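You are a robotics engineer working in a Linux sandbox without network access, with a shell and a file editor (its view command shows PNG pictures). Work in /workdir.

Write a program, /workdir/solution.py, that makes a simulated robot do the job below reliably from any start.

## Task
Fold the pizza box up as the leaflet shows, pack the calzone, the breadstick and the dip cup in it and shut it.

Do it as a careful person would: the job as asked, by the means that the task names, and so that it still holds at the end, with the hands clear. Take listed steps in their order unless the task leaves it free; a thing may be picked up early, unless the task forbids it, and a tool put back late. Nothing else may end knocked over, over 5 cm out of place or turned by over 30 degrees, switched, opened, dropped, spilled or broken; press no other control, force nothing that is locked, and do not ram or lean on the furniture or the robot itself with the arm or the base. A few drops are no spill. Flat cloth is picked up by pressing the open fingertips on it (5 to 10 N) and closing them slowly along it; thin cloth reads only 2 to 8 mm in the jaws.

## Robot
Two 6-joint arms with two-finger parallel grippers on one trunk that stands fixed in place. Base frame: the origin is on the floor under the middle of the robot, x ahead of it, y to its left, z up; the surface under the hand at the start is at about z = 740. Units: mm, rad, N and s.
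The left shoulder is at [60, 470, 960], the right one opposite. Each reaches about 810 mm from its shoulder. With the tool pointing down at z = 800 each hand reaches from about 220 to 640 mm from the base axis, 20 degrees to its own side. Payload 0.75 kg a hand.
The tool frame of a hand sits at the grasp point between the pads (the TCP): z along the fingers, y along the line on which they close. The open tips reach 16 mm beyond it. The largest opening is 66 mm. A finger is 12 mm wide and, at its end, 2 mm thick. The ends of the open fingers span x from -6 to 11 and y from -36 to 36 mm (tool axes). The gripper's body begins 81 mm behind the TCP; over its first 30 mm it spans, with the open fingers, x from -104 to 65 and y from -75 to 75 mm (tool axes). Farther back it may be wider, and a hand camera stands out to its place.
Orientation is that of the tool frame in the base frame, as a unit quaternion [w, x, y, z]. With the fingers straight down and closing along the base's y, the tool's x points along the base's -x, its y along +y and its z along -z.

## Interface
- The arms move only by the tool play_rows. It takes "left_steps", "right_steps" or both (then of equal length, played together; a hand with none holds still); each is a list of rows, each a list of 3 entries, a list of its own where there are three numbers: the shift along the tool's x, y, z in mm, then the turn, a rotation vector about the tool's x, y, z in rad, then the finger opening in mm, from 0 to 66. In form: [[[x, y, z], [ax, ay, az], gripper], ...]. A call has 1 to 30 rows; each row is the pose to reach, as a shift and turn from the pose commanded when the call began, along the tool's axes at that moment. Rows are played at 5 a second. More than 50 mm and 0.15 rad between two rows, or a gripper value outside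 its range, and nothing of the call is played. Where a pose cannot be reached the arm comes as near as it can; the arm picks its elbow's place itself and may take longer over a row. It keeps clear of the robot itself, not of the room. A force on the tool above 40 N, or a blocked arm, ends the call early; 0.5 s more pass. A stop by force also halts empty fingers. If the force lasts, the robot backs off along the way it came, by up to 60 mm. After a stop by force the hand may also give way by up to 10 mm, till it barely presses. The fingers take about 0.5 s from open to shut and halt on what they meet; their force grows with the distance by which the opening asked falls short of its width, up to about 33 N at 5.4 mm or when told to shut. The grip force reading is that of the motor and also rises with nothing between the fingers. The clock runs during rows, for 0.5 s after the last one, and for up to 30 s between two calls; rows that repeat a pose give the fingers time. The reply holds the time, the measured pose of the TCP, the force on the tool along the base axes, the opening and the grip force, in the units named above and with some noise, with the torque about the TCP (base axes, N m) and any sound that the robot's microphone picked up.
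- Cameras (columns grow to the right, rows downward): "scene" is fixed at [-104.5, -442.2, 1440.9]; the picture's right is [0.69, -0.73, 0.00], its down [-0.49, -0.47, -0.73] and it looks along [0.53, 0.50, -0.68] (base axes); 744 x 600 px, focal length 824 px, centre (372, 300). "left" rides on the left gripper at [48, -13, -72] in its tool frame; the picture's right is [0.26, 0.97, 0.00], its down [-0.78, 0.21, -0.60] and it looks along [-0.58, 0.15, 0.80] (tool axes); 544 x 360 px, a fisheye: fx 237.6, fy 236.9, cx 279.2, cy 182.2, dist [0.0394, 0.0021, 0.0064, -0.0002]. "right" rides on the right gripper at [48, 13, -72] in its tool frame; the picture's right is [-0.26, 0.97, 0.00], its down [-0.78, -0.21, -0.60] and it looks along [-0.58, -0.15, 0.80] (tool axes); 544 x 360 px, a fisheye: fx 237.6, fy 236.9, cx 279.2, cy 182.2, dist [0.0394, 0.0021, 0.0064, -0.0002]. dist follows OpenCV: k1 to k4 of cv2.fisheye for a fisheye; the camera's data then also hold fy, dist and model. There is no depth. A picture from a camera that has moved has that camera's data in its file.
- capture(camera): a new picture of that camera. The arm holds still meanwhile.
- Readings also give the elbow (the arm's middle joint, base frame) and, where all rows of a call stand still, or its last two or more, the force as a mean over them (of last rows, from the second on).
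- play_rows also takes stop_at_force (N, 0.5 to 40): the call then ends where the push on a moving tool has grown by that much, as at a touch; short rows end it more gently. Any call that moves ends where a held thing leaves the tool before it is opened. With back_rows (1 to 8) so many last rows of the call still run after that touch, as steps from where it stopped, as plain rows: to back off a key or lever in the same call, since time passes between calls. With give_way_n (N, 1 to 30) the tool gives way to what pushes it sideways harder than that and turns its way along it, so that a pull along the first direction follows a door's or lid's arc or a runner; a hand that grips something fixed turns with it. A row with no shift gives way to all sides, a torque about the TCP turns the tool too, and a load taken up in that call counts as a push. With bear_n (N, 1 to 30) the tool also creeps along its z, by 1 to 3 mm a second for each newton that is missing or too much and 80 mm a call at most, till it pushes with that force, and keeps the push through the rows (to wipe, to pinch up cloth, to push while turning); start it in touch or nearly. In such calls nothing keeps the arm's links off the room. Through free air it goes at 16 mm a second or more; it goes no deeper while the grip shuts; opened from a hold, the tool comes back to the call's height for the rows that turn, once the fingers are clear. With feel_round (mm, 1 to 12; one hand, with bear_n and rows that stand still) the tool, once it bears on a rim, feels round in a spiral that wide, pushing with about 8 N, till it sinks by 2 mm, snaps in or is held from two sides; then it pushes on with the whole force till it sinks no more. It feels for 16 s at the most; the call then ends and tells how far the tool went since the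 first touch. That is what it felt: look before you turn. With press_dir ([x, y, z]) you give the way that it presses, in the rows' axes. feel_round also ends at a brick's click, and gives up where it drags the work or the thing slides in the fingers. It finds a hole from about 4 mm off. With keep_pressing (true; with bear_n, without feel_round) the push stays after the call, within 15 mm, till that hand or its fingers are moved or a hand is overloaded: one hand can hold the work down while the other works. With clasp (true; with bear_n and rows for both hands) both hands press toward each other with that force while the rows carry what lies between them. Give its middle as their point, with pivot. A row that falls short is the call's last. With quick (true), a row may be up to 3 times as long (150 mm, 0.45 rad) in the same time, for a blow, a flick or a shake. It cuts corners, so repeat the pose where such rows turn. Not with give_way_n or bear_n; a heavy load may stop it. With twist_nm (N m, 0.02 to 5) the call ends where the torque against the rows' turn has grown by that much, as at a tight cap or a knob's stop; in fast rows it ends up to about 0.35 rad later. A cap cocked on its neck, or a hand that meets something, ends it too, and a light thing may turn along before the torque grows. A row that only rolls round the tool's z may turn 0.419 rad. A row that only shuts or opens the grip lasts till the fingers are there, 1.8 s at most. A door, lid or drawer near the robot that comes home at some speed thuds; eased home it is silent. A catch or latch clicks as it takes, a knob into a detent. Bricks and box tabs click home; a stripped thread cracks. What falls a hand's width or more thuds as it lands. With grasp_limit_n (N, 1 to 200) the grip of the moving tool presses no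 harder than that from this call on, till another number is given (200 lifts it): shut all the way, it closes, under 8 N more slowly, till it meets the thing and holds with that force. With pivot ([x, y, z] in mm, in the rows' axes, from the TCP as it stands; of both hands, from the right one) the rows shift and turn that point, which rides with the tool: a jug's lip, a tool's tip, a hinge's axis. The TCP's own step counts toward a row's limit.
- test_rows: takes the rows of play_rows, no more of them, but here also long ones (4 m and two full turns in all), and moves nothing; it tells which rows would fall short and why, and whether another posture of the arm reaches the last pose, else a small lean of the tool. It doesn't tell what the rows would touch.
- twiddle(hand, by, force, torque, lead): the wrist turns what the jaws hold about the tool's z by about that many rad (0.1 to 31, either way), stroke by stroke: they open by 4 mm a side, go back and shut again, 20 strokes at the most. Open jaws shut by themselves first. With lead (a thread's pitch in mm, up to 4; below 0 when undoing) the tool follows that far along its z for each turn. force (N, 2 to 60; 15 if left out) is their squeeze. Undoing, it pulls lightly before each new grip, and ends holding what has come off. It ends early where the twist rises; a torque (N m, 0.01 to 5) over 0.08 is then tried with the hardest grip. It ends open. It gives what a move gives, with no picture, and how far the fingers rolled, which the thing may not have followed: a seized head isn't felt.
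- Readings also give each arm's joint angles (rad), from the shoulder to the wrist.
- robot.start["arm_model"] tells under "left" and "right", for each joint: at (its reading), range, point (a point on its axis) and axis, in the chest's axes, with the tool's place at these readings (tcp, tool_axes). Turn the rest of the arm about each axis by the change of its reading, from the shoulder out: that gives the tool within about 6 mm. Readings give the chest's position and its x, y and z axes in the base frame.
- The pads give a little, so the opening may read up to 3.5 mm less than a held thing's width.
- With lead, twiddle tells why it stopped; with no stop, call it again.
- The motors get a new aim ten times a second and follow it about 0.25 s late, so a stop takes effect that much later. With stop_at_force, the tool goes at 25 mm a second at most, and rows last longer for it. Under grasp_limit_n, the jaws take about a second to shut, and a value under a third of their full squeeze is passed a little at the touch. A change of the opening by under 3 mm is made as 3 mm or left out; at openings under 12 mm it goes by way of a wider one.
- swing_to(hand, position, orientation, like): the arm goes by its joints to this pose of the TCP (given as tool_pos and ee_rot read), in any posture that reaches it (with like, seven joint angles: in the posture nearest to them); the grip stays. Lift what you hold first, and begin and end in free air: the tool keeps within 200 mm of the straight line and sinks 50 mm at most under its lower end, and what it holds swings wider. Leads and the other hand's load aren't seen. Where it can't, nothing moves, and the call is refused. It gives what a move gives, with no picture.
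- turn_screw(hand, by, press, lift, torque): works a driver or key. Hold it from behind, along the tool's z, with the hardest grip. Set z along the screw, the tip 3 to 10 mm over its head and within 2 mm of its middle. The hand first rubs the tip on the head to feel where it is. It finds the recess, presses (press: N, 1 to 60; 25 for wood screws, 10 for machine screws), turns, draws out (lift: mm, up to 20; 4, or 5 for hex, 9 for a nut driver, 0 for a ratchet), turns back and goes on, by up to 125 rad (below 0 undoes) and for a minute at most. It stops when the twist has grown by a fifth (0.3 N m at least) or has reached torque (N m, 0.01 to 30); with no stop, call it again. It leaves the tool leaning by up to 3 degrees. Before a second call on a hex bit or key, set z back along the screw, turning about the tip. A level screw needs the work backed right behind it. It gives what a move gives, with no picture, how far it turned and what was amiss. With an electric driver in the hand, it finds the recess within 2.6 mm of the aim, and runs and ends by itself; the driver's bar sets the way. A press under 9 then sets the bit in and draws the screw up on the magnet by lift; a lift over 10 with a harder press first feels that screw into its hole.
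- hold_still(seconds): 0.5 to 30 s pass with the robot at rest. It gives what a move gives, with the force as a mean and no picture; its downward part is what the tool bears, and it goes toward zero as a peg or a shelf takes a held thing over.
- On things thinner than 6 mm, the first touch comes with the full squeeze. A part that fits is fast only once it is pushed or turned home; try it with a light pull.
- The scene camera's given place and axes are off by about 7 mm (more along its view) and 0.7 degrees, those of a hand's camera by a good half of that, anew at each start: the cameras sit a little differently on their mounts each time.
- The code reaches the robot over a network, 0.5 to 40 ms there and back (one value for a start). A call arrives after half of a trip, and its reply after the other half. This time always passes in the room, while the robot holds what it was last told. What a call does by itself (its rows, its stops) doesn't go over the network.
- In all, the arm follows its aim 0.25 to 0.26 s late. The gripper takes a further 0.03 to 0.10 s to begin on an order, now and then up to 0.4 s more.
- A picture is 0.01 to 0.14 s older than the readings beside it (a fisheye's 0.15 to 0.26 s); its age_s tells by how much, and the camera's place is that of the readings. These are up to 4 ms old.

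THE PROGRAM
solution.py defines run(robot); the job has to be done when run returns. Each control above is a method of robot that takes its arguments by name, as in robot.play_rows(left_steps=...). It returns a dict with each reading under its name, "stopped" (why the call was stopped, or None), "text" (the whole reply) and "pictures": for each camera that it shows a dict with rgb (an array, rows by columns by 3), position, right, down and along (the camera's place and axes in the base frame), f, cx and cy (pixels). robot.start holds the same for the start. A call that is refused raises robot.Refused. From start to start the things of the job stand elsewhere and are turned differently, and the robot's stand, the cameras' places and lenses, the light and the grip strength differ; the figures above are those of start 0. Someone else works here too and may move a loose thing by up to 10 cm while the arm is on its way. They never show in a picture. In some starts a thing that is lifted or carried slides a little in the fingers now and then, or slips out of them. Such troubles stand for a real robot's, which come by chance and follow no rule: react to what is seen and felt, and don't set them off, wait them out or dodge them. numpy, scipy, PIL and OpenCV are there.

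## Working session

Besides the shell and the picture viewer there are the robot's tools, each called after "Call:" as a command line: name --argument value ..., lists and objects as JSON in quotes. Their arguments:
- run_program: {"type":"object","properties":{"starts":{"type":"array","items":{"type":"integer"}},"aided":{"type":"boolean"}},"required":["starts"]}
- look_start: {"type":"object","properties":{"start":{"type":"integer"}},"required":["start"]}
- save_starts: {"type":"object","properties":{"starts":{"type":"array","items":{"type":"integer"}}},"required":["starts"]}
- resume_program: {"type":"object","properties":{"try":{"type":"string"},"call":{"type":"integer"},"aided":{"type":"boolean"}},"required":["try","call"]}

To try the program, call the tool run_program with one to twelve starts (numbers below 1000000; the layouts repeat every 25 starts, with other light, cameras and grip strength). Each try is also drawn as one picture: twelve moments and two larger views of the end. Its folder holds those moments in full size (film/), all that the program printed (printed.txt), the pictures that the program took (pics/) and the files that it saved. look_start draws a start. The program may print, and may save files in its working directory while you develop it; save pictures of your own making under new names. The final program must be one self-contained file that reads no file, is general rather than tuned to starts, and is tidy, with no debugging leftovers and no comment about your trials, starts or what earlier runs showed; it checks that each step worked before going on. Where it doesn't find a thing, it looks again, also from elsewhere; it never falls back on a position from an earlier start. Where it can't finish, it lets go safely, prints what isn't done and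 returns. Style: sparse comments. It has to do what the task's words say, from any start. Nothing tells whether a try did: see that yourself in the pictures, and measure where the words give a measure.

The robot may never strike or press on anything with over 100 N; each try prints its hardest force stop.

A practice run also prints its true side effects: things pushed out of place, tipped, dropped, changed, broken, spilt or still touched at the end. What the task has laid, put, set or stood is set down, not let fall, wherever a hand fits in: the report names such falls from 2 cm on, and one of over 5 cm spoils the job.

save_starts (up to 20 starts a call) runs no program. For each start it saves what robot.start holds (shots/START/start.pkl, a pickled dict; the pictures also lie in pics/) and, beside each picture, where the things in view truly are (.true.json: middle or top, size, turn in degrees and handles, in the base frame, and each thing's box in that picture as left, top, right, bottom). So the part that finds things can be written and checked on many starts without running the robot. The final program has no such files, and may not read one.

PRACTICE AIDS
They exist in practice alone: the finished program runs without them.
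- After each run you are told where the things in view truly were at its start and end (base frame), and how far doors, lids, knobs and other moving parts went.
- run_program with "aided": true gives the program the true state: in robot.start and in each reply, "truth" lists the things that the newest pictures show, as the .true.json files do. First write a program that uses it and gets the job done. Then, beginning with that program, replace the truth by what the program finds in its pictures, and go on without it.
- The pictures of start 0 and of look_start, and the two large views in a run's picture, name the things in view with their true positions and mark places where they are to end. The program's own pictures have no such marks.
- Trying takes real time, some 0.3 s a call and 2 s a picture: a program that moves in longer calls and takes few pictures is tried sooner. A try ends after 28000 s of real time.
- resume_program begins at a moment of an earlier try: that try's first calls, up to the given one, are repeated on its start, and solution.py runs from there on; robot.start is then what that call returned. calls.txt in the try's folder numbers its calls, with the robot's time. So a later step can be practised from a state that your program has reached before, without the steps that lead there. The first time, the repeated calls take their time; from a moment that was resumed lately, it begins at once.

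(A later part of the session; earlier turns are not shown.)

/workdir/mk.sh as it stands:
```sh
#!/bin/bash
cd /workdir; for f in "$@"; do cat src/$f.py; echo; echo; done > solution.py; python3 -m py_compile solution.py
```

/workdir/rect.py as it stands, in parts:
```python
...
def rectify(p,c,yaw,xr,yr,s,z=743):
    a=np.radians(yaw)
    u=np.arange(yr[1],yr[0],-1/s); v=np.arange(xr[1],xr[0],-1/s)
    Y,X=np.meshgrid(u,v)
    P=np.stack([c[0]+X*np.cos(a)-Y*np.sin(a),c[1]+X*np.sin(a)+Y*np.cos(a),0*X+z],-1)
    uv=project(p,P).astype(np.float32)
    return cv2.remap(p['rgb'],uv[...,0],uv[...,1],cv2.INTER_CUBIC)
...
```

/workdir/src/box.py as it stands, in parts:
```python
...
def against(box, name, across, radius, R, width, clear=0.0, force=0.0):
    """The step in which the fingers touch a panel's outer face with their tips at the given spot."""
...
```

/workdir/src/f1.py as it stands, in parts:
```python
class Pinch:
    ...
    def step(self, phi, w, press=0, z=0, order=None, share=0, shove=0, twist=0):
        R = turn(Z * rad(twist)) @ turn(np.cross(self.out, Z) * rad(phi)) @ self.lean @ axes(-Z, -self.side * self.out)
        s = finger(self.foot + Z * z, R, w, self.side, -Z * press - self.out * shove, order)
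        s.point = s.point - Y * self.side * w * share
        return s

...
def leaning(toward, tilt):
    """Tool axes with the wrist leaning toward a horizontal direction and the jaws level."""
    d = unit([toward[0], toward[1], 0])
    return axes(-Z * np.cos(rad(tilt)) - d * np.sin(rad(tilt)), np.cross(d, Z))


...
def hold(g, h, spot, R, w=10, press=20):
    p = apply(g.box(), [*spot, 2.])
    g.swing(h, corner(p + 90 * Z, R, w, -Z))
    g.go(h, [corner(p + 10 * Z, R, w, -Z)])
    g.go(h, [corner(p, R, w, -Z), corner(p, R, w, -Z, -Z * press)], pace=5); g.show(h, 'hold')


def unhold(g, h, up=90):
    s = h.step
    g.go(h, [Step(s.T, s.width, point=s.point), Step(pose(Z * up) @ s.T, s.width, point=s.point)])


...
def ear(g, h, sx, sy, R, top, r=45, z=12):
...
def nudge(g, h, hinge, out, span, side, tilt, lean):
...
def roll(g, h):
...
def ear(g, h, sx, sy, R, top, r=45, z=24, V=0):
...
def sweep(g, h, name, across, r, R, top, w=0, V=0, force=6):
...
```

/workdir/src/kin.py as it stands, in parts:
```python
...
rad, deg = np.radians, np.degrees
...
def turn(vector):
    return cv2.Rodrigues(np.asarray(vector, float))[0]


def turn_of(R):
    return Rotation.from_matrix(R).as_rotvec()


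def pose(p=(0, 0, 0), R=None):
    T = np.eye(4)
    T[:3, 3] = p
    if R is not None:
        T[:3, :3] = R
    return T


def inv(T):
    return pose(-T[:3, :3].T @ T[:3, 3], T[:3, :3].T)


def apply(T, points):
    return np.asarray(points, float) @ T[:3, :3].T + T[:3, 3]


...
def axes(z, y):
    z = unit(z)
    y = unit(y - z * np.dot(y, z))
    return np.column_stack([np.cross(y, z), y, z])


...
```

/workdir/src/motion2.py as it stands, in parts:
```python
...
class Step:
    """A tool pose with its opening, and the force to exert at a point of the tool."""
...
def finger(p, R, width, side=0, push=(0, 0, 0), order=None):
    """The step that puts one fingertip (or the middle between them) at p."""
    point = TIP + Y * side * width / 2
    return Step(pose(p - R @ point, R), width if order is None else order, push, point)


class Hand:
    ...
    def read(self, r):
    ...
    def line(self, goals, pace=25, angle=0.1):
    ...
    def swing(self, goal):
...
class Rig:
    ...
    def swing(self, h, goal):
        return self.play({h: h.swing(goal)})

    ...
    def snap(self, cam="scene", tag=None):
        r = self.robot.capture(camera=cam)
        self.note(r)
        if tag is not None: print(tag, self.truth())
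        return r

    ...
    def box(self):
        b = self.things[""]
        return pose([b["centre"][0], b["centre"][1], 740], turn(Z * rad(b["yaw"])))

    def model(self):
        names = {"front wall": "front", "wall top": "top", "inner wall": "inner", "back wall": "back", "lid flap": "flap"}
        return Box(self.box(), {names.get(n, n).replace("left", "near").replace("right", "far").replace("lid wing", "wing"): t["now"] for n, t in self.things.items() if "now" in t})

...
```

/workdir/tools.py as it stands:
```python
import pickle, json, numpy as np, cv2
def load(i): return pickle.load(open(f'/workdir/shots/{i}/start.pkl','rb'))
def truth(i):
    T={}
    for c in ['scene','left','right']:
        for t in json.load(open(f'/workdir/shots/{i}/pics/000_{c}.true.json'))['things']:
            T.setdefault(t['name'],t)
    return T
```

Call:
resume_program --try "runs/021_start0" --call 46 --aided true

```text
start 0: the program crashed; ended at 148 s after 25 calls; force stops 0; side effects: wp box front is still touched; picture: runs/024_start0/film.png
truly, at the start (base frame, mm): pizza box middle [416.0, 110.0, 741.0], turned 11.0 degrees; calzone middle [398.0, -261.0, 761.0], turned -55.0 degrees; pizza box inside top [416.0, 111.0, 743.0], turned 11.0 degrees; breadstick middle [474.0, -222.0, 760.0], turned -68.0 degrees; dip cup middle [545.0, -185.0, 762.0], turned -52.0 degrees; pizza box left side middle [306.0, 88.0, 741.0], turned to 0.0 degrees (shut 90.0, open 0.0); pizza box left front ear middle [329.0, -27.0, 741.0], turned to -0.0 degrees (shut 90.0, open 0.0); pizza box front wall middle [439.0, -5.0, 741.0], turned to -0.0 degrees (shut 90.0, open 0.0); pizza box wall top middle [445.0, -34.0, 741.0], turned to -0.0 degrees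 (shut 90.0, open 0.0); serving board middle [474.0, -222.0, 745.0], turned -62.0 degrees; pizza box left back ear middle [284.0, 202.0, 741.0], turned to 0.0 degrees (shut 90.0, open 0.0); pizza box inner wall middle [450.0, -62.0, 741.0], turned to 0.0 degrees (shut 90.0, open 0.0); pizza box back wall middle [394.0, 225.0, 741.0], turned to -0.0 degrees (shut 90.0, open 0.0); pizza box right side middle [526.0, 132.0, 741.0], turned to 0.0 degrees (shut 90.0, open 0.0); pizza box right front ear middle [549.0, 16.0, 741.0], turned to -0.0 degrees (shut 90.0, open 0.0); pizza box right back ear middle [503.0, 246.0, 741.0], turned to 0.0 degrees (shut 90.0, open 0.0)
truly, at the end (base frame, mm): pizza box middle [401.0, 116.0, 742.0], turned 10.0 degrees; calzone middle [398.0, -261.0, 761.0], turned -55.0 degrees; pizza box inside top [401.0, 118.0, 743.0], turned 10.0 degrees; breadstick middle [474.0, -222.0, 760.0], turned -68.0 degrees; dip cup middle [545.0, -185.0, 762.0], turned -52.0 degrees; pizza box front wall middle [421.0, 1.0, 741.0], turned to -0.0 degrees (shut 90.0, open 0.0); pizza box wall top middle [426.0, -28.0, 741.0], turned to 0.2 degrees (shut 90.0, open 0.0); pizza box inner wall middle [431.0, -56.0, 742.0], turned to -0.0 degrees (shut 90.0, open 0.0); pizza box left front ear middle [347.0, 12.0, 777.0], turned to 79.0 degrees (shut 90.0, open 0.0); pizza box right front ear middle [520.0, 18.0, 763.0], turned to -0.9 degrees (shut 90.0, open 0.0); pizza box right side middle [499.0, 133.0, 764.0], turned to 59.0 degrees (shut 90.0, open 0.0); pizza box left side middle [305.0, 100.0, 765.0], turned to 65.5 degrees (shut 90.0, open 0.0); serving board middle [474.0, -222.0, 745.0], turned -62.0 degrees; pizza box right back ear middle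 [460.0, 224.0, 777.0], turned to 73.9 degrees (shut 90.0, open 0.0); pizza box back wall middle [381.0, 232.0, 742.0], turned to -0.0 degrees (shut 90.0, open 0.0); pizza box left back ear middle [286.0, 215.0, 765.0], turned to 1.4 degrees (shut 90.0, open 0.0)
truly, parts that move: pizza box left side turns from 90 (shut) to 0 (open) degrees: 0 at the start, 0 to 72.9 on the way, 65.5 at the end; pizza box left front ear turns from 90 (shut) to 0 (open) degrees: -0 at the start, -0.9 to 155.3 on the way, 79 at the end; pizza box front wall turns from 90 (shut) to 0 (open) degrees: -0 at the start, -0 to 0.6 on the way, -0 at the end; pizza box wall top turns from 90 (shut) to 0 (open) degrees: -0 at the start, -0 to 0.2 on the way, 0.2 at the end; pizza box left back ear turns from 90 (shut) to 0 (open) degrees: 0 at the start, -0.9 to 1.4 on the way, 1.4 at the end; pizza box inner wall turns from 90 (shut) to 0 (open) degrees: 0 at the start, 0 to 0 on the way, -0 at the end; pizza box back wall turns from 90 (shut) to 0 (open) degrees: -0 at the start, -0 to -0 on the way, -0 at the end; pizza box right side turns from 90 (shut) to 0 (open) degrees: 0 at the start, 0 to 68.5 on the way, 59 at the end
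hold r err [ 0.2 -0.  -0.7] rot [-0.1 -0.2  0.3] F [-1. -1. 21.] w 9.7 0.0 [399, 116, 741] 10  rs=68 ls=68
ODD {'left hand out of reach, approached as far as the arm can': "row 6 (row 6: the arm would meet the robot's body; short by 7.0 mm and 0.0 rad)"}
STOPPED ["row 6 (row 6: the arm would meet the robot's body; short by 7.0 mm and 0.0 rad)"]
150 l err [-0.3  0.4 -0.4] rot [ 0.3 -0.   0.2] F [-2.  3.  4.] w 0.0 14.8 [399, 116, 741] 10  
end l err [-0.1 -0.2 -0.6] rot [-0.  -0.1 -0.1] F [-0.  0. -6.] w 0.0 13.8 [401, 116, 741] 10  lbe=1
150 l err [2.1 2.6 0.7] rot [ 0.1 -0.1  0.1] F [-8.  6.  2.] w 0.0 14.1 [401, 116, 741] 10  rs=59 rbe=147
end l err [0.6 0.1 0.3] rot [ 0. -0. -0.] F [ 0. -0. -7.] w 0.0 14.0 [401, 116, 741] 10  rbe=74
hold r err [ 0.2 -0.4 -0.4] rot [-0.  -0.1  0. ] F [-5. -4. 24.] w 9.7 0.2 [401, 116, 742] 10  
150 l err [-5.9 -2.3 -2. ] rot [ 0.2  0.4 -0.6] F [ 7. -8. -4.] w 0.0 14.0 [401, 116, 741] 10  lfe=155 ls=73
end l err [-0.9  0.3  0.1] rot [-0.1  0.   0. ] F [ 1. -1. -6.] w 0.0 13.8 [401, 116, 742] 10  lfe=79 ls=66
Traceback (most recent call last):
  File "solution.py", line 581, in run
    for sx in ("near", "far"): ear(g, L, sx + " front ear", leaning(g.box()[:3, 1], 25), 150, r=45)
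                               ~~~^^^^^^^^^^^^^^^^^^^^^^^^^^^^^^^^^^^^^^^^^^^^^^^^^^^^^^^^^^^^^^^^^
  File "solution.py", line 551, in ear
    g.swing(h, Step(pose(Z * 70) @ start.T, 0))
    ~~~~~~~^^^^^^^^^^^^^^^^^^^^^^^^^^^^^^^^^^^^
  File "solution.py", line 274, in swing
    return self.play({h: h.swing(goal)})
                         ~~~~~~~^^^^^^
  File "solution.py", line 205, in swing
    raise Stuck(f"{self.name} arm cannot reach {goal.T[:3, 3].round()}")
<run_path>.Stuck: left arm cannot reach [567.  14. 824.]
```

```bash
cd /workdir; cat > src/e12.py <<'E'
def run(robot):
    g = Rig(robot); L, R = g.L, g.R
    g.snap(); g.snap("left")
    B = g.box()[:3, :3]
    R.step = Step(R.step.T, 10)
    unhold(g, R, 20)
    hold(g, R, (0, -60), leaning(B @ [-0.2, -1, 0], 42))
    ear(g, L, "near back ear", leaning(B @ [0.6, 1, 0], 20), 150)
    ear(g, L, "far back ear", leaning(B @ [0, 1, 0], 20), 150)
    unhold(g, R, 30)
    hold(g, R, (0, -125), leaning(B @ [-0.1, -1, 0], 42))
    ear(g, L, "near front ear", leaning(B @ [0, 1, 0], 25), 150, r=45)
    ear(g, L, "far front ear", leaning(B @ [-0.5, 1, 0], 38), 150, r=45)
    sweep(g, L, "near side", 0, 35, leaning(B[:, 1], 10), 100)
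    sweep(g, L, "far side", 0, 35, leaning(B[:, 1], 20), 100)
    unhold(g, R)
    g.swing(R, finger(apply(g.box(), [0, -330, 200]), axes(-Z, Y), 0))
    g.snap(tag='')
E
./mk.sh kin motion2 box f1 e12
```

```text
(no output)
```

Call:
resume_program --try "runs/021_start0" --call 46 --aided true

```text
start 0: the program crashed; ended at 152 s after 26 calls; force stops 1, the hardest at 40 N; side effects: wp box front is still touched; picture: runs/025_start0/film.png
truly, at the start (base frame, mm): pizza box middle [416.0, 110.0, 741.0], turned 11.0 degrees; calzone middle [398.0, -261.0, 761.0], turned -55.0 degrees; pizza box inside top [416.0, 111.0, 743.0], turned 11.0 degrees; breadstick middle [474.0, -222.0, 760.0], turned -68.0 degrees; dip cup middle [545.0, -185.0, 762.0], turned -52.0 degrees; pizza box left side middle [306.0, 88.0, 741.0], turned to 0.0 degrees (shut 90.0, open 0.0); pizza box left front ear middle [329.0, -27.0, 741.0], turned to -0.0 degrees (shut 90.0, open 0.0); pizza box front wall middle [439.0, -5.0, 741.0], turned to -0.0 degrees (shut 90.0, open 0.0); pizza box wall top middle [445.0, -34.0, 741.0], turned to -0.0 degrees (shut 90.0, open 0.0); serving board middle [474.0, -222.0, 745.0], turned -62.0 degrees; pizza box left back ear middle [284.0, 202.0, 741.0], turned to 0.0 degrees (shut 90.0, open 0.0); pizza box inner wall middle [450.0, -62.0, 741.0], turned to 0.0 degrees (shut 90.0, open 0.0); pizza box back wall middle [394.0, 225.0, 741.0], turned to -0.0 degrees (shut 90.0, open 0.0); pizza box right side middle [526.0, 132.0, 741.0], turned to 0.0 degrees (shut 90.0, open 0.0); pizza box right front ear middle [549.0, 16.0, 741.0], turned to -0.0 degrees (shut 90.0, open 0.0); pizza box right back ear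 middle [503.0, 246.0, 741.0], turned to 0.0 degrees (shut 90.0, open 0.0)
truly, at the end (base frame, mm): pizza box middle [427.0, 92.0, 742.0], turned 11.0 degrees; calzone middle [398.0, -261.0, 761.0], turned -55.0 degrees; pizza box inside top [427.0, 94.0, 743.0], turned 11.0 degrees; breadstick middle [474.0, -222.0, 760.0], turned -68.0 degrees; dip cup middle [545.0, -185.0, 762.0], turned -52.0 degrees; pizza box front wall middle [449.0, -23.0, 741.0], turned to -0.0 degrees (shut 90.0, open 0.0); pizza box wall top middle [455.0, -51.0, 742.0], turned to 0.3 degrees (shut 90.0, open 0.0); pizza box inner wall middle [460.0, -79.0, 742.0], turned to 0.0 degrees (shut 90.0, open 0.0); pizza box left front ear middle [373.0, -12.0, 778.0], turned to 81.4 degrees (shut 90.0, open 0.0); pizza box right front ear middle [547.0, -5.0, 763.0], turned to -0.9 degrees (shut 90.0, open 0.0); pizza box right side middle [525.0, 111.0, 764.0], turned to 59.5 degrees (shut 90.0, open 0.0); pizza box left side middle [331.0, 74.0, 764.0], turned to 61.7 degrees (shut 90.0, open 0.0); serving board middle [474.0, -222.0, 745.0], turned -62.0 degrees; pizza box right back ear middle [484.0, 200.0, 777.0], turned to 74.8 degrees (shut 90.0, open 0.0); pizza box left back ear middle [336.0, 173.0, 777.0], turned to 73.5 degrees (shut 90.0, open 0.0); pizza box back wall middle [406.0, 207.0, 742.0], turned to -0.0 degrees (shut 90.0, open 0.0)
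truly, parts that move: pizza box left side turns from 90 (shut) to 0 (open) degrees: 0 at the start, 0 to 68.4 on the way, 61.7 at the end; pizza box left front ear turns from 90 (shut) to 0 (open) degrees: -0 at the start, -0.9 to 158.6 on the way, 81.4 at the end; pizza box front wall turns from 90 (shut) to 0 (open) degrees: -0 at the start, -0 to -0 on the way, -0 at the end; pizza box wall top turns from 90 (shut) to 0 (open) degrees: -0 at the start, -0 to 0.3 on the way, 0.3 at the end; pizza box left back ear turns from 90 (shut) to 0 (open) degrees: 0 at the start, -0.9 to 146.4 on the way, 73.5 at the end; pizza box inner wall turns from 90 (shut) to 0 (open) degrees: 0 at the start, 0 to 0 on the way, 0 at the end; pizza box back wall turns from 90 (shut) to 0 (open) degrees: -0 at the start, -0 to -0 on the way, -0 at the end; pizza box right side turns from 90 (shut) to 0 (open) degrees: 0 at the start, 0 to 68.5 on the way, 59.5 at the end
hold r err [ 0.3  0.8 -0.5] rot [-0.1 -0.3  0.2] F [-2. -1. 20.] w 9.7 0.0 [399, 116, 741] 10  rs=68 ls=68
150 l err [-4.4 -2.8 -0.4] rot [-0.   0.6 -0.3] F [-3.  6.  3.] w 0.0 14.2 [399, 116, 741] 10  ls=60 lbe=146
end l err [-0.2 -0.6 -0.7] rot [ 0.1 -0.1 -0.2] F [-0. -0. -7.] w 0.0 14.5 [399, 116, 741] 10  lbe=74
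150 l err [2.5 2.  0.5] rot [0.  0.1 0.5] F [-9.  5.  2.] w 0.0 13.9 [399, 116, 741] 10  rs=60 rbe=149
end l err [ 0.3  0.2 -0.5] rot [0.1 0.3 0.1] F [ 1.  0. -6.] w 0.0 14.9 [399, 116, 741] 10  rbe=75
hold r err [ 1.1  0.  -0.6] rot [-0.1 -0.2  0. ] F [-3. -2. 22.] w 10.0 1.1 [399, 117, 742] 10  
150 l err [-5.4 -1.5 -2.3] rot [ 0.4  0.4 -0.6] F [ 6. -8. -4.] w 0.0 14.0 [399, 117, 741] 10  lfe=159 ls=68
end l err [-0.6  0.2  0. ] rot [ 0.1  0.2 -0. ] F [ 2. -3. -5.] w 0.0 14.5 [399, 117, 742] 10  lfe=82 ls=62
ODD {'stopped in row 7 (left hand)': 'the force on the tool passed its limit at 40 N (the readings are from after the stop) (hand on the other arm); the commanded pose is now the measured one'}
STOPPED stopped in row 7 (left hand): the force on the tool passed its limit at 40 N (the readings
Traceback (most recent call last):
  File "solution.py", line 584, in run
    ear(g, L, "far front ear", leaning(B @ [-0.5, 1, 0], 38), 150, r=45)
    ~~~^^^^^^^^^^^^^^^^^^^^^^^^^^^^^^^^^^^^^^^^^^^^^^^^^^^^^^^^^^^^^^^^^
  File "solution.py", line 551, in ear
    g.swing(h, Step(pose(Z * 70) @ start.T, 0))
    ~~~~~~~^^^^^^^^^^^^^^^^^^^^^^^^^^^^^^^^^^^^
  File "solution.py", line 274, in swing
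    return self.play({h: h.swing(goal)})
           ~~~~~~~~~^^^^^^^^^^^^^^^^^^^^
  File "solution.py", line 256, in play
    self.anchor(h, h.lead(h.step))
    ~~~~~~~~~~~^^^^^^^^^^^^^^^^^^^
  File "solution.py", line 228, in anchor
    self.take(self.robot.swing_to(hand=h.name, position=T[:3, 3].tolist(), orientation=[w, x, y, z]))
              ~~~~~~~~~~~~~~~~~~~^^^^^^^^^^^^^^^^^^^^^^^^^^^^^^^^^^^^^^^^^^^^^^^^^^^^^^^^^^^^^^^^^^^
Refused: it found no way there; nothing moved
```

```bash
cd /workdir
cat > src/e12.py <<'E'
def run(robot):
    g = Rig(robot); L, R = g.L, g.R
    g.snap(); g.snap("left")
    B = g.box()[:3, :3]
    R.step = Step(R.step.T, 10)
    unhold(g, R, 20)
    hold(g, R, (-25, -135), leaning(B @ [-0.2, -1, 0], 48))
    g.swing(L, finger(apply(g.box(), [0, 40, 130]), leaning(B @ [0, 1, 0], 35), 0))
    g.swing(L, finger(apply(g.box(), [120, 0, 100]), leaning(B @ [-0.2, 1, 0], 42), 0))
    ear(g, L, "far front ear", leaning(B @ [-0.25, 1, 0], 42), 150, r=45)
    g.swing(L, finger(apply(g.box(), [0, 40, 130]), leaning(B @ [0, 1, 0], 35), 0))
    sweep(g, L, "near side", 20, 35, leaning(B[:, 1], 10), 100)
    sweep(g, L, "far side", 20, 35, leaning(B[:, 1], 20), 100)
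    unhold(g, R)
    g.swing(R, finger(apply(g.box(), [0, -330, 200]), axes(-Z, Y), 0))
    g.snap(tag='')
E
./mk.sh kin motion2 box f1 e12; tail -8 runs/025_start0/calls.txt
```

```text
64 135.1 s play_rows
65 136.5 s play_rows
66 138.4 s play_rows
67 142.0 s play_rows
68 147.7 s play_rows
69 150.3 s play_rows
70 150.3 s capture
71 152.2 s play_rows
```

Call:
resume_program --try "runs/025_start0" --call 70 --aided true

```text
start 0: the program ran to its end; ended at 203 s after 26 calls; force stops 0; side effects: none; picture: runs/026_start0/film.png
truly, at the start (base frame, mm): pizza box middle [416.0, 110.0, 741.0], turned 11.0 degrees; calzone middle [398.0, -261.0, 761.0], turned -55.0 degrees; pizza box inside top [416.0, 111.0, 743.0], turned 11.0 degrees; breadstick middle [474.0, -222.0, 760.0], turned -68.0 degrees; dip cup middle [545.0, -185.0, 762.0], turned -52.0 degrees; pizza box left side middle [306.0, 88.0, 741.0], turned to 0.0 degrees (shut 90.0, open 0.0); pizza box left front ear middle [329.0, -27.0, 741.0], turned to -0.0 degrees (shut 90.0, open 0.0); pizza box front wall middle [439.0, -5.0, 741.0], turned to -0.0 degrees (shut 90.0, open 0.0); pizza box wall top middle [445.0, -34.0, 741.0], turned to -0.0 degrees (shut 90.0, open 0.0); serving board middle [474.0, -222.0, 745.0], turned -62.0 degrees; pizza box left back ear middle [284.0, 202.0, 741.0], turned to 0.0 degrees (shut 90.0, open 0.0); pizza box inner wall middle [450.0, -62.0, 741.0], turned to 0.0 degrees (shut 90.0, open 0.0); pizza box back wall middle [394.0, 225.0, 741.0], turned to -0.0 degrees (shut 90.0, open 0.0); pizza box right side middle [526.0, 132.0, 741.0], turned to 0.0 degrees (shut 90.0, open 0.0); pizza box right front ear middle [549.0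, 16.0, 741.0], turned to -0.0 degrees (shut 90.0, open 0.0); pizza box right back ear middle [503.0, 246.0, 741.0], turned to 0.0 degrees (shut 90.0, open 0.0)
truly, at the end (base frame, mm): pizza box middle [404.0, 116.0, 742.0], turned 9.0 degrees; calzone middle [398.0, -261.0, 761.0], turned -55.0 degrees; pizza box inside top [404.0, 118.0, 743.0], turned 9.0 degrees; breadstick middle [474.0, -222.0, 760.0], turned -68.0 degrees; dip cup middle [545.0, -185.0, 762.0], turned -52.0 degrees; pizza box right side middle [499.0, 131.0, 765.0], turned to 68.8 degrees (shut 90.0, open 0.0); pizza box right back ear middle [459.0, 222.0, 775.0], turned to 74.9 degrees (shut 90.0, open 0.0); pizza box right front ear middle [486.0, 36.0, 776.0], turned to 81.9 degrees (shut 90.0, open 0.0); leaflet middle [703.0, 181.0, 873.0], turned -93.0 degrees; pizza box back wall middle [386.0, 232.0, 741.0], turned to 0.0 degrees (shut 90.0, open 0.0); serving board middle [474.0, -222.0, 745.0], turned -62.0 degrees; pizza box front wall middle [423.0, 0.0, 742.0], turned to -0.0 degrees (shut 90.0, open 0.0); pizza box left back ear middle [320.0, 200.0, 775.0], turned to 73.6 degrees (shut 90.0, open 0.0); pizza box wall top middle [427.0, -28.0, 742.0], turned to 0.3 degrees (shut 90.0, open 0.0); pizza box right lid wing middle [469.0, 362.0, 742.0], turned to 0.0 degrees (shut 90.0, open 0.0); pizza box left front ear middle [351.0, 14.0, 776.0], turned to 81.6 degrees (shut 90.0, open 0.0)
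truly, parts that move: pizza box left side turns from 90 (shut) to 0 (open) degrees: 0 at the start, 0 to 92 on the way, 68.8 at the end; pizza box left front ear turns from 90 (shut) to 0 (open) degrees: -0 at the start, -0.9 to 158.6 on the way, 81.6 at the end; pizza box front wall turns from 90 (shut) to 0 (open) degrees: -0 at the start, -0 to 0.1 on the way, -0 at the end; pizza box wall top turns from 90 (shut) to 0 (open) degrees: -0 at the start, -0 to 0.3 on the way, 0.3 at the end; pizza box left back ear turns from 90 (shut) to 0 (open) degrees: 0 at the start, -0.9 to 146.4 on the way, 73.6 at the end; pizza box inner wall turns from 90 (shut) to 0 (open) degrees: 0 at the start, 0 to 0 on the way, 0 at the end; pizza box back wall turns from 90 (shut) to 0 (open) degrees: -0 at the start, -0.4 to -0 on the way, 0 at the end; pizza box right side turns from 90 (shut) to 0 (open) degrees: 0 at the start, 0 to 92 on the way, 68.8 at the end
hold r err [ 0.1  1.1 -0.3] rot [ 0.1 -0.2  0. ] F [ 0. -0. 22.] w 9.7 0.1 [399, 117, 742] 10  lfe=82 ls=62 rs=60 rbe=75 lbe=74
150 l err [7.2 8.  1.1] rot [-0.  -0.4  1.1] F [ 1. -2.  4.] w 0.0 14.6 [399, 117, 742] 10  rfe=162 rs=67
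end l err [ 0.2 -0.4 -1.1] rot [-0.2  0.1  0.1] F [ 0. -1. -6.] w 0.0 14.5 [399, 117, 742] 10  rfe=82 rs=63
100 l err [ 0.5  2.3 -1.2] rot [0.1 0.3 0.4] F [-11.   7.   1.] w 0.0 14.1 [408, 115, 742] 8  ls=92
end l err [ 0.5 -0.6 -0.5] rot [ 0.  -0.2 -0.2] F [-0. -1. -6.] w 0.0 13.9 [409, 115, 742] 7  ls=69
100 l err [ 0.   1.3 -2.3] rot [0.1 0.5 0.2] F [14. -5. -5.] w 0.0 13.8 [405, 116, 742] 9  rs=92
end l err [ 0.7  0.4 -1.9] rot [ 0.2  0.1 -0. ] F [ 1. -1. -5.] w 0.0 14.4 [404, 116, 742] 9  rs=69
 [404, 116, 742] 9
```

```bash
cd /workdir; cat > src/e12.py <<'E'
def run(robot):
    g = Rig(robot); L, R = g.L, g.R
    g.snap(); g.snap("left"); g.snap("right")
    B = g.box()[:3, :3]
    g.swing(R, finger(apply(g.box(), [0, -430, 200]), axes(-Z, Y), 0))
    g.swing(L, finger(apply(g.box(), [0, -50, 150]), axes(-Z, Y), 0))
    nudge(g, L, (12, -149.4), (0, -1), 49.3, 1, 42, 17)
    hold(g, L, (0, 25), leaning(g.box()[:3, 1], 35))
    g.snap("left", "")
    roll(g, R)
    g.swing(R, finger(apply(g.box(), [0, -330, 200]), axes(-Z, Y), 0))
    unhold(g, L)
    g.snap(tag='')
E
./mk.sh kin motion2 box f1 e12; tail -1 runs/026_start0/calls.txt; python3 - <<'E'
exec(open('src/kin.py').read())
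print(turn(np.array([0,-1,0])*rad(17))@Z)
E
```

```text
96 203.2 s capture
[-0.2923717   0.          0.95630476]
```

Call:
resume_program --try "runs/026_start0" --call 96 --aided true

```text
start 0: the program crashed; ended at 211 s after 7 calls; force stops 0; side effects: none; picture: runs/027_start0/film.png
truly, at the start (base frame, mm): pizza box middle [416.0, 110.0, 741.0], turned 11.0 degrees; calzone middle [398.0, -261.0, 761.0], turned -55.0 degrees; pizza box inside top [416.0, 111.0, 743.0], turned 11.0 degrees; breadstick middle [474.0, -222.0, 760.0], turned -68.0 degrees; dip cup middle [545.0, -185.0, 762.0], turned -52.0 degrees; pizza box left side middle [306.0, 88.0, 741.0], turned to 0.0 degrees (shut 90.0, open 0.0); pizza box left front ear middle [329.0, -27.0, 741.0], turned to -0.0 degrees (shut 90.0, open 0.0); pizza box front wall middle [439.0, -5.0, 741.0], turned to -0.0 degrees (shut 90.0, open 0.0); pizza box wall top middle [445.0, -34.0, 741.0], turned to -0.0 degrees (shut 90.0, open 0.0); serving board middle [474.0, -222.0, 745.0], turned -62.0 degrees; pizza box left back ear middle [284.0, 202.0, 741.0], turned to 0.0 degrees (shut 90.0, open 0.0); pizza box inner wall middle [450.0, -62.0, 741.0], turned to 0.0 degrees (shut 90.0, open 0.0); pizza box back wall middle [394.0, 225.0, 741.0], turned to -0.0 degrees (shut 90.0, open 0.0); pizza box right side middle [526.0, 132.0, 741.0], turned to 0.0 degrees (shut 90.0, open 0.0); pizza box right front ear middle [549.0, 16.0, 741.0], turned to -0.0 degrees (shut 90.0, open 0.0); pizza box right back ear middle [503.0, 246.0, 741.0], turned to 0.0 degrees (shut 90.0, open 0.0)
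truly, at the end (base frame, mm): pizza box middle [404.0, 116.0, 742.0], turned 9.0 degrees; calzone middle [398.0, -261.0, 761.0], turned -55.0 degrees; pizza box inside top [404.0, 118.0, 743.0], turned 9.0 degrees; breadstick middle [474.0, -222.0, 760.0], turned -68.0 degrees; dip cup middle [545.0, -185.0, 762.0], turned -52.0 degrees; pizza box right front ear middle [486.0, 36.0, 776.0], turned to 81.9 degrees (shut 90.0, open 0.0); pizza box left front ear middle [351.0, 14.0, 776.0], turned to 81.6 degrees (shut 90.0, open 0.0); pizza box right side middle [499.0, 131.0, 765.0], turned to 68.8 degrees (shut 90.0, open 0.0); pizza box front wall middle [423.0, 0.0, 742.0], turned to -0.0 degrees (shut 90.0, open 0.0); pizza box left side middle [310.0, 101.0, 765.0], turned to 68.8 degrees (shut 90.0, open 0.0); pizza box wall top middle [427.0, -28.0, 742.0], turned to 0.3 degrees (shut 90.0, open 0.0); pizza box inner wall middle [431.0, -56.0, 742.0], turned to 0.0 degrees (shut 90.0, open 0.0); pizza box right back ear middle [459.0, 222.0, 775.0], turned to 74.9 degrees (shut 90.0, open 0.0); pizza box left back ear middle [320.0, 200.0, 775.0], turned to 73.6 degrees (shut 90.0, open 0.0); serving board middle [474.0, -222.0, 745.0], turned -62.0 degrees; pizza box back wall middle [386.0, 232.0, 741.0], turned to 0.0 degrees (shut 90.0, open 0.0)
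truly, parts that move: pizza box left side turns from 90 (shut) to 0 (open) degrees: 0 at the start, 0 to 92 on the way, 68.8 at the end; pizza box left front ear turns from 90 (shut) to 0 (open) degrees: -0 at the start, -0 to 81.7 on the way, 81.6 at the end; pizza box front wall turns from 90 (shut) to 0 (open) degrees: -0 at the start, -0 to 0.1 on the way, -0 at the end; pizza box wall top turns from 90 (shut) to 0 (open) degrees: -0 at the start, -0 to 0.3 on the way, 0.3 at the end; pizza box left back ear turns from 90 (shut) to 0 (open) degrees: 0 at the start, 0 to 73.6 on the way, 73.6 at the end; pizza box inner wall turns from 90 (shut) to 0 (open) degrees: 0 at the start, 0 to 0 on the way, 0 at the end; pizza box back wall turns from 90 (shut) to 0 (open) degrees: -0 at the start, -0.4 to -0 on the way, 0 at the end; pizza box right side turns from 90 (shut) to 0 (open) degrees: 0 at the start, 0 to 92 on the way, 68.8 at the end
Traceback (most recent call last):
  File "solution.py", line 578, in run
    nudge(g, L, (12, -149.4), (0, -1), 49.3, 1, 42, 17)
    ~~~~~^^^^^^^^^^^^^^^^^^^^^^^^^^^^^^^^^^^^^^^^^^^^^^
  File "solution.py", line 508, in nudge
    g.swing(h, S(low, w0, z=90))
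    ~~~~~~~^^^^^^^^^^^^^^^^^^^^^
  File "solution.py", line 274, in swing
    return self.play({h: h.swing(goal)})
                         ~~~~~~~^^^^^^
  File "solution.py", line 205, in swing
    raise Stuck(f"{self.name} arm cannot reach {goal.T[:3, 3].round()}")
<run_path>.Stuck: left arm cannot reach [441. -57. 848.]
```

```bash
cd /workdir; cat > src/e13.py <<'E'
def run(robot):
    g = Rig(robot); L, R = g.L, g.R
    def test(h, T):
        D = inv(h.cmd) @ T
        r = robot.test_rows(**{h.name + "_steps": [[D[:3, 3].tolist(), turn_of(D[:3, :3]).tolist(), 0]]})
        return r
    print(test(L, pose([150, 200, 780], axes(-Z, Y))))
    print(test(L, pose([350, 200, 780], axes(-Z, Y))))
    ok = lambda h, T: "body" not in test(h, T)["text"]
    def search(f, a, b):
        for i in range(7):
            m = (a + b) / 2
            if f(m): b = m
            else: a = m
        return round(b)
    for y in (100, 250, 400, 550):
        print(y, "tip x", search(lambda x: ok(L, pose([x, y, 830], axes(-Z, Y))), 100, 356), 
              "rail x", search(lambda x: ok(L, pose([x, y, 730], axes(-Z, X))), 150, 406),
              "d405 x", search(lambda x: ok(L, pose([x, y, 730], axes(-Z, -Y))), 150, 406))
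    print("z", search(lambda z: ok(L, pose([100, 150, z], axes(-Z, Y))), 780, 908))
    for z in (740, 750, 760, 770, 780, 800):
        print(z, "rail x", search(lambda x: ok(L, pose([x, 200, z], axes(-Z, X))), 150, 406))
E
./mk.sh kin motion2 box e13
```

```text
(no output)
```

Call:
run_program --starts '[0]' --aided true

```text
start 0: the program ran to its end; ended at 6 s after 137 calls; force stops 0; side effects: none; picture: runs/028_start0/film.png
truly, at the start (base frame, mm): pizza box middle [416.0, 110.0, 741.0], turned 11.0 degrees; calzone middle [398.0, -261.0, 761.0], turned -55.0 degrees; pizza box inside top [416.0, 111.0, 743.0], turned 11.0 degrees; breadstick middle [474.0, -222.0, 760.0], turned -68.0 degrees; dip cup middle [545.0, -185.0, 762.0], turned -52.0 degrees; pizza box left side middle [306.0, 88.0, 741.0], turned to 0.0 degrees (shut 90.0, open 0.0); pizza box left front ear middle [329.0, -27.0, 741.0], turned to -0.0 degrees (shut 90.0, open 0.0); pizza box front wall middle [439.0, -5.0, 741.0], turned to -0.0 degrees (shut 90.0, open 0.0); pizza box wall top middle [445.0, -34.0, 741.0], turned to -0.0 degrees (shut 90.0, open 0.0); serving board middle [474.0, -222.0, 745.0], turned -62.0 degrees; pizza box left back ear middle [284.0, 202.0, 741.0], turned to 0.0 degrees (shut 90.0, open 0.0); pizza box inner wall middle [450.0, -62.0, 741.0], turned to 0.0 degrees (shut 90.0, open 0.0); pizza box back wall middle [394.0, 225.0, 741.0], turned to -0.0 degrees (shut 90.0, open 0.0); pizza box right side middle [526.0, 132.0, 741.0], turned to 0.0 degrees (shut 90.0, open 0.0); pizza box right front ear middle [549.0, 16.0, 741.0], turned to -0.0 degrees (shut 90.0, open 0.0); pizza box right back ear middle [503.0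, 246.0, 741.0], turned to 0.0 degrees (shut 90.0, open 0.0)
truly, at the end (base frame, mm): pizza box middle [416.0, 110.0, 741.0], turned 11.0 degrees; calzone middle [398.0, -261.0, 761.0], turned -55.0 degrees; pizza box inside top [416.0, 111.0, 743.0], turned 11.0 degrees; breadstick middle [474.0, -222.0, 760.0], turned -68.0 degrees; dip cup middle [545.0, -185.0, 762.0], turned -52.0 degrees; pizza box left side middle [306.0, 88.0, 741.0], turned to 0.0 degrees (shut 90.0, open 0.0); pizza box left front ear middle [329.0, -27.0, 741.0], turned to -0.0 degrees (shut 90.0, open 0.0); pizza box front wall middle [439.0, -5.0, 741.0], turned to -0.0 degrees (shut 90.0, open 0.0); pizza box wall top middle [445.0, -34.0, 741.0], turned to -0.0 degrees (shut 90.0, open 0.0); serving board middle [474.0, -222.0, 745.0], turned -62.0 degrees; pizza box left back ear middle [284.0, 202.0, 741.0], turned to 0.0 degrees (shut 90.0, open 0.0); pizza box inner wall middle [450.0, -62.0, 741.0], turned to 0.0 degrees (shut 90.0, open 0.0); pizza box back wall middle [394.0, 225.0, 741.0], turned to -0.0 degrees (shut 90.0, open 0.0); pizza box right side middle [526.0, 132.0, 741.0], turned to 0.0 degrees (shut 90.0, open 0.0); pizza box right front ear middle [549.0, 16.0, 741.0], turned to -0.0 degrees (shut 90.0, open 0.0); pizza box right back ear middle [503.0, 246.0, 741.0], turned to 0.0 degrees (shut 90.0, open 0.0)
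truly, parts that move: pizza box left side turns from 90 (shut) to 0 (open) degrees: 0 at the start, 0 to 0 on the way, 0 at the end; pizza box left front ear turns from 90 (shut) to 0 (open) degrees: -0 at the start, -0 to -0 on the way, -0 at the end; pizza box front wall turns from 90 (shut) to 0 (open) degrees: -0 at the start, -0 to -0 on the way, -0 at the end; pizza box wall top turns from 90 (shut) to 0 (open) degrees: -0 at the start, -0 to -0 on the way, -0 at the end; pizza box left back ear turns from 90 (shut) to 0 (open) degrees: 0 at the start, 0 to 0 on the way, 0 at the end; pizza box inner wall turns from 90 (shut) to 0 (open) degrees: 0 at the start, 0 to 0 on the way, 0 at the end; pizza box back wall turns from 90 (shut) to 0 (open) degrees: -0 at the start, -0 to -0 on the way, -0 at the end; pizza box right side turns from 90 (shut) to 0 (open) degrees: 0 at the start, 0 to 0 on the way, 0 at the end
], 'size': [54.0, 54.0, 25.0], 'yaw': -52.0, 'tilt': 0, 'foot_top_z': [750.0, 775.0]}, {'name': 'pizza box left side', 'centre': [306.0, 88.0, 741.0], 'moves': 'turns', 'axis': [-0.2, 0.98, 0.0], 'pivot': [332.0, 93.0, 741.0], 'now': 0.0, 'shut_open': [90.0, 0.0]}, {'name': 'pizza box left front ear', 'centre': [329.0, -27.0, 741.0], 'handles': [[344.0, -48.0, 741.0]], 'moves': 'turns', 'axis': [-0.98, -0.2, 0.0], 'pivot': [323.0, 1.0, 741.0], 'now': -0.0, 'shut_open': [90.0, 0.0]}, {'name': 'pizza box front wall', 'centre': [439.0, -5.0, 741.0], 'moves': 'turns', 'axis': [-0.98, -0.2, 0.0], 'pivot': [434.0, 20.0, 741.0], 'now': -0.0, 'shut_open': [90.0, 0.0]}, {'name': 'pizza box wall top', 'centre': [445.0, -34.0, 741.0], 'moves': 'turns', 'axis': [-0.98, -0.2, 0.0], 'pivot': [444.0, -30.0, 741.0], 'now': -0.0, 'shut_open': [90.0, 0.0]}, {'name': 'serving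 board', 'centre': [474.0, -222.0, 745.0], 'size': [125.0, 280.0, 10.0], 'yaw': -62.0, 'tilt': 0, 'foot_top_z': [740.0, 750.0]}, {'name': 'pizza box left back ear', 'centre': [284.0, 202.0, 741.0], 'handles': [[290.0, 226.0, 741.0]], 'moves': 'turns', 'axis': [0.98, 0.2, 0.0], 'pivot': [289.0, 174.0, 741.0], 'now': 0.0, 'shut_open': [90.0, 0.0]}, {'name': 'pizza box inner wall', 'centre': [450.0, -62.0, 741.0], 'handles': [[454.0, -78.0, 741.0]], 'moves': 'turns', 'axis': [-0.98, -0.2, 0.0], 'pivot': [446.0, -37.0, 741.0], 'now': 0.0, 'shut_open': [90.0, 0.0]}, {'name': 'pizza box back wall', 'centre': [394.0, 225.0, 741.0], 'moves': 'turns', 'axis': [0.98, 0.2, 0.0], 'pivot': [399.0, 200.0, 741.0], 'now': -0.0, 'shut_open': [90.0, 0.0]}, {'name': 'pizza box right side', 'centre': [526.0, 132.0, 741.0], 'moves': 'turns', 'axis': [0.2, -0.98, 0.0], 'pivot': [501.0, 127.0, 741.0], 'now': 0.0, 'shut_open': [90.0, 0.0]}, {'name': 'pizza box right front ear', 'centre': [549.0, 16.0, 741.0], 'handles': [[549.0, -7.0, 741.0]], 'moves': 'turns', 'axis': [-0.98, -0.2, 0.0], 'pivot': [544.0, 45.0, 741.0], 'now': -0.0, 'shut_open': [90.0, 0.0]}, {'name': 'pizza box right back ear', 'centre': [503.0, 246.0, 741.0], 'handles': [[495.0, 267.0, 741.0]], 'moves': 'turns', 'axis': [0.98, 0.2, 0.0], 'pivot': [510.0, 218.0, 741.0], 'now': 0.0, 'shut_open': [90.0, 0.0]}], 'pictures': {}}
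100 tip x 188 rail x 252 d405 x 284
250 tip x 190 rail x 254 d405 x 286
400 tip x 194 rail x 254 d405 x 286
550 tip x 198 rail x 254 d405 x 282
z 854
740 rail x 254
750 rail x 254
760 rail x 252
770 rail x 238
780 rail x 238
800 rail x 234
```

```bash
cd /workdir
cat > a_.py <<'E'
from rect import *
ims=[]
for i in range(25):
    d=load(i); s=0.4
    im=rectify(d['pictures']['scene'],(0,0),0,(100,850),(-450,750),s,740)
    im=(255*(im/255.)**0.65).astype(np.uint8).copy()
    for x in range(200,850,100):
        cv2.line(im,(0,int((850-x)*s)),(im.shape[1],int((850-x)*s)),(0,255,0) if x!=400 else (255,0,0))
    cv2.line(im,(int(750*s),0),(int(750*s),300),(0,255,0))
    cv2.putText(im,str(i),(5,20),0,.7,(255,255,0),2)
    ims.append(im)
ims+= [0*im]*3
cv2.imwrite('v/a.png',np.vstack([np.hstack(ims[k:k+4]) for k in range(0,28,4)])[...,::-1])
E
python3 a_.py
```

```text
(no output)
```

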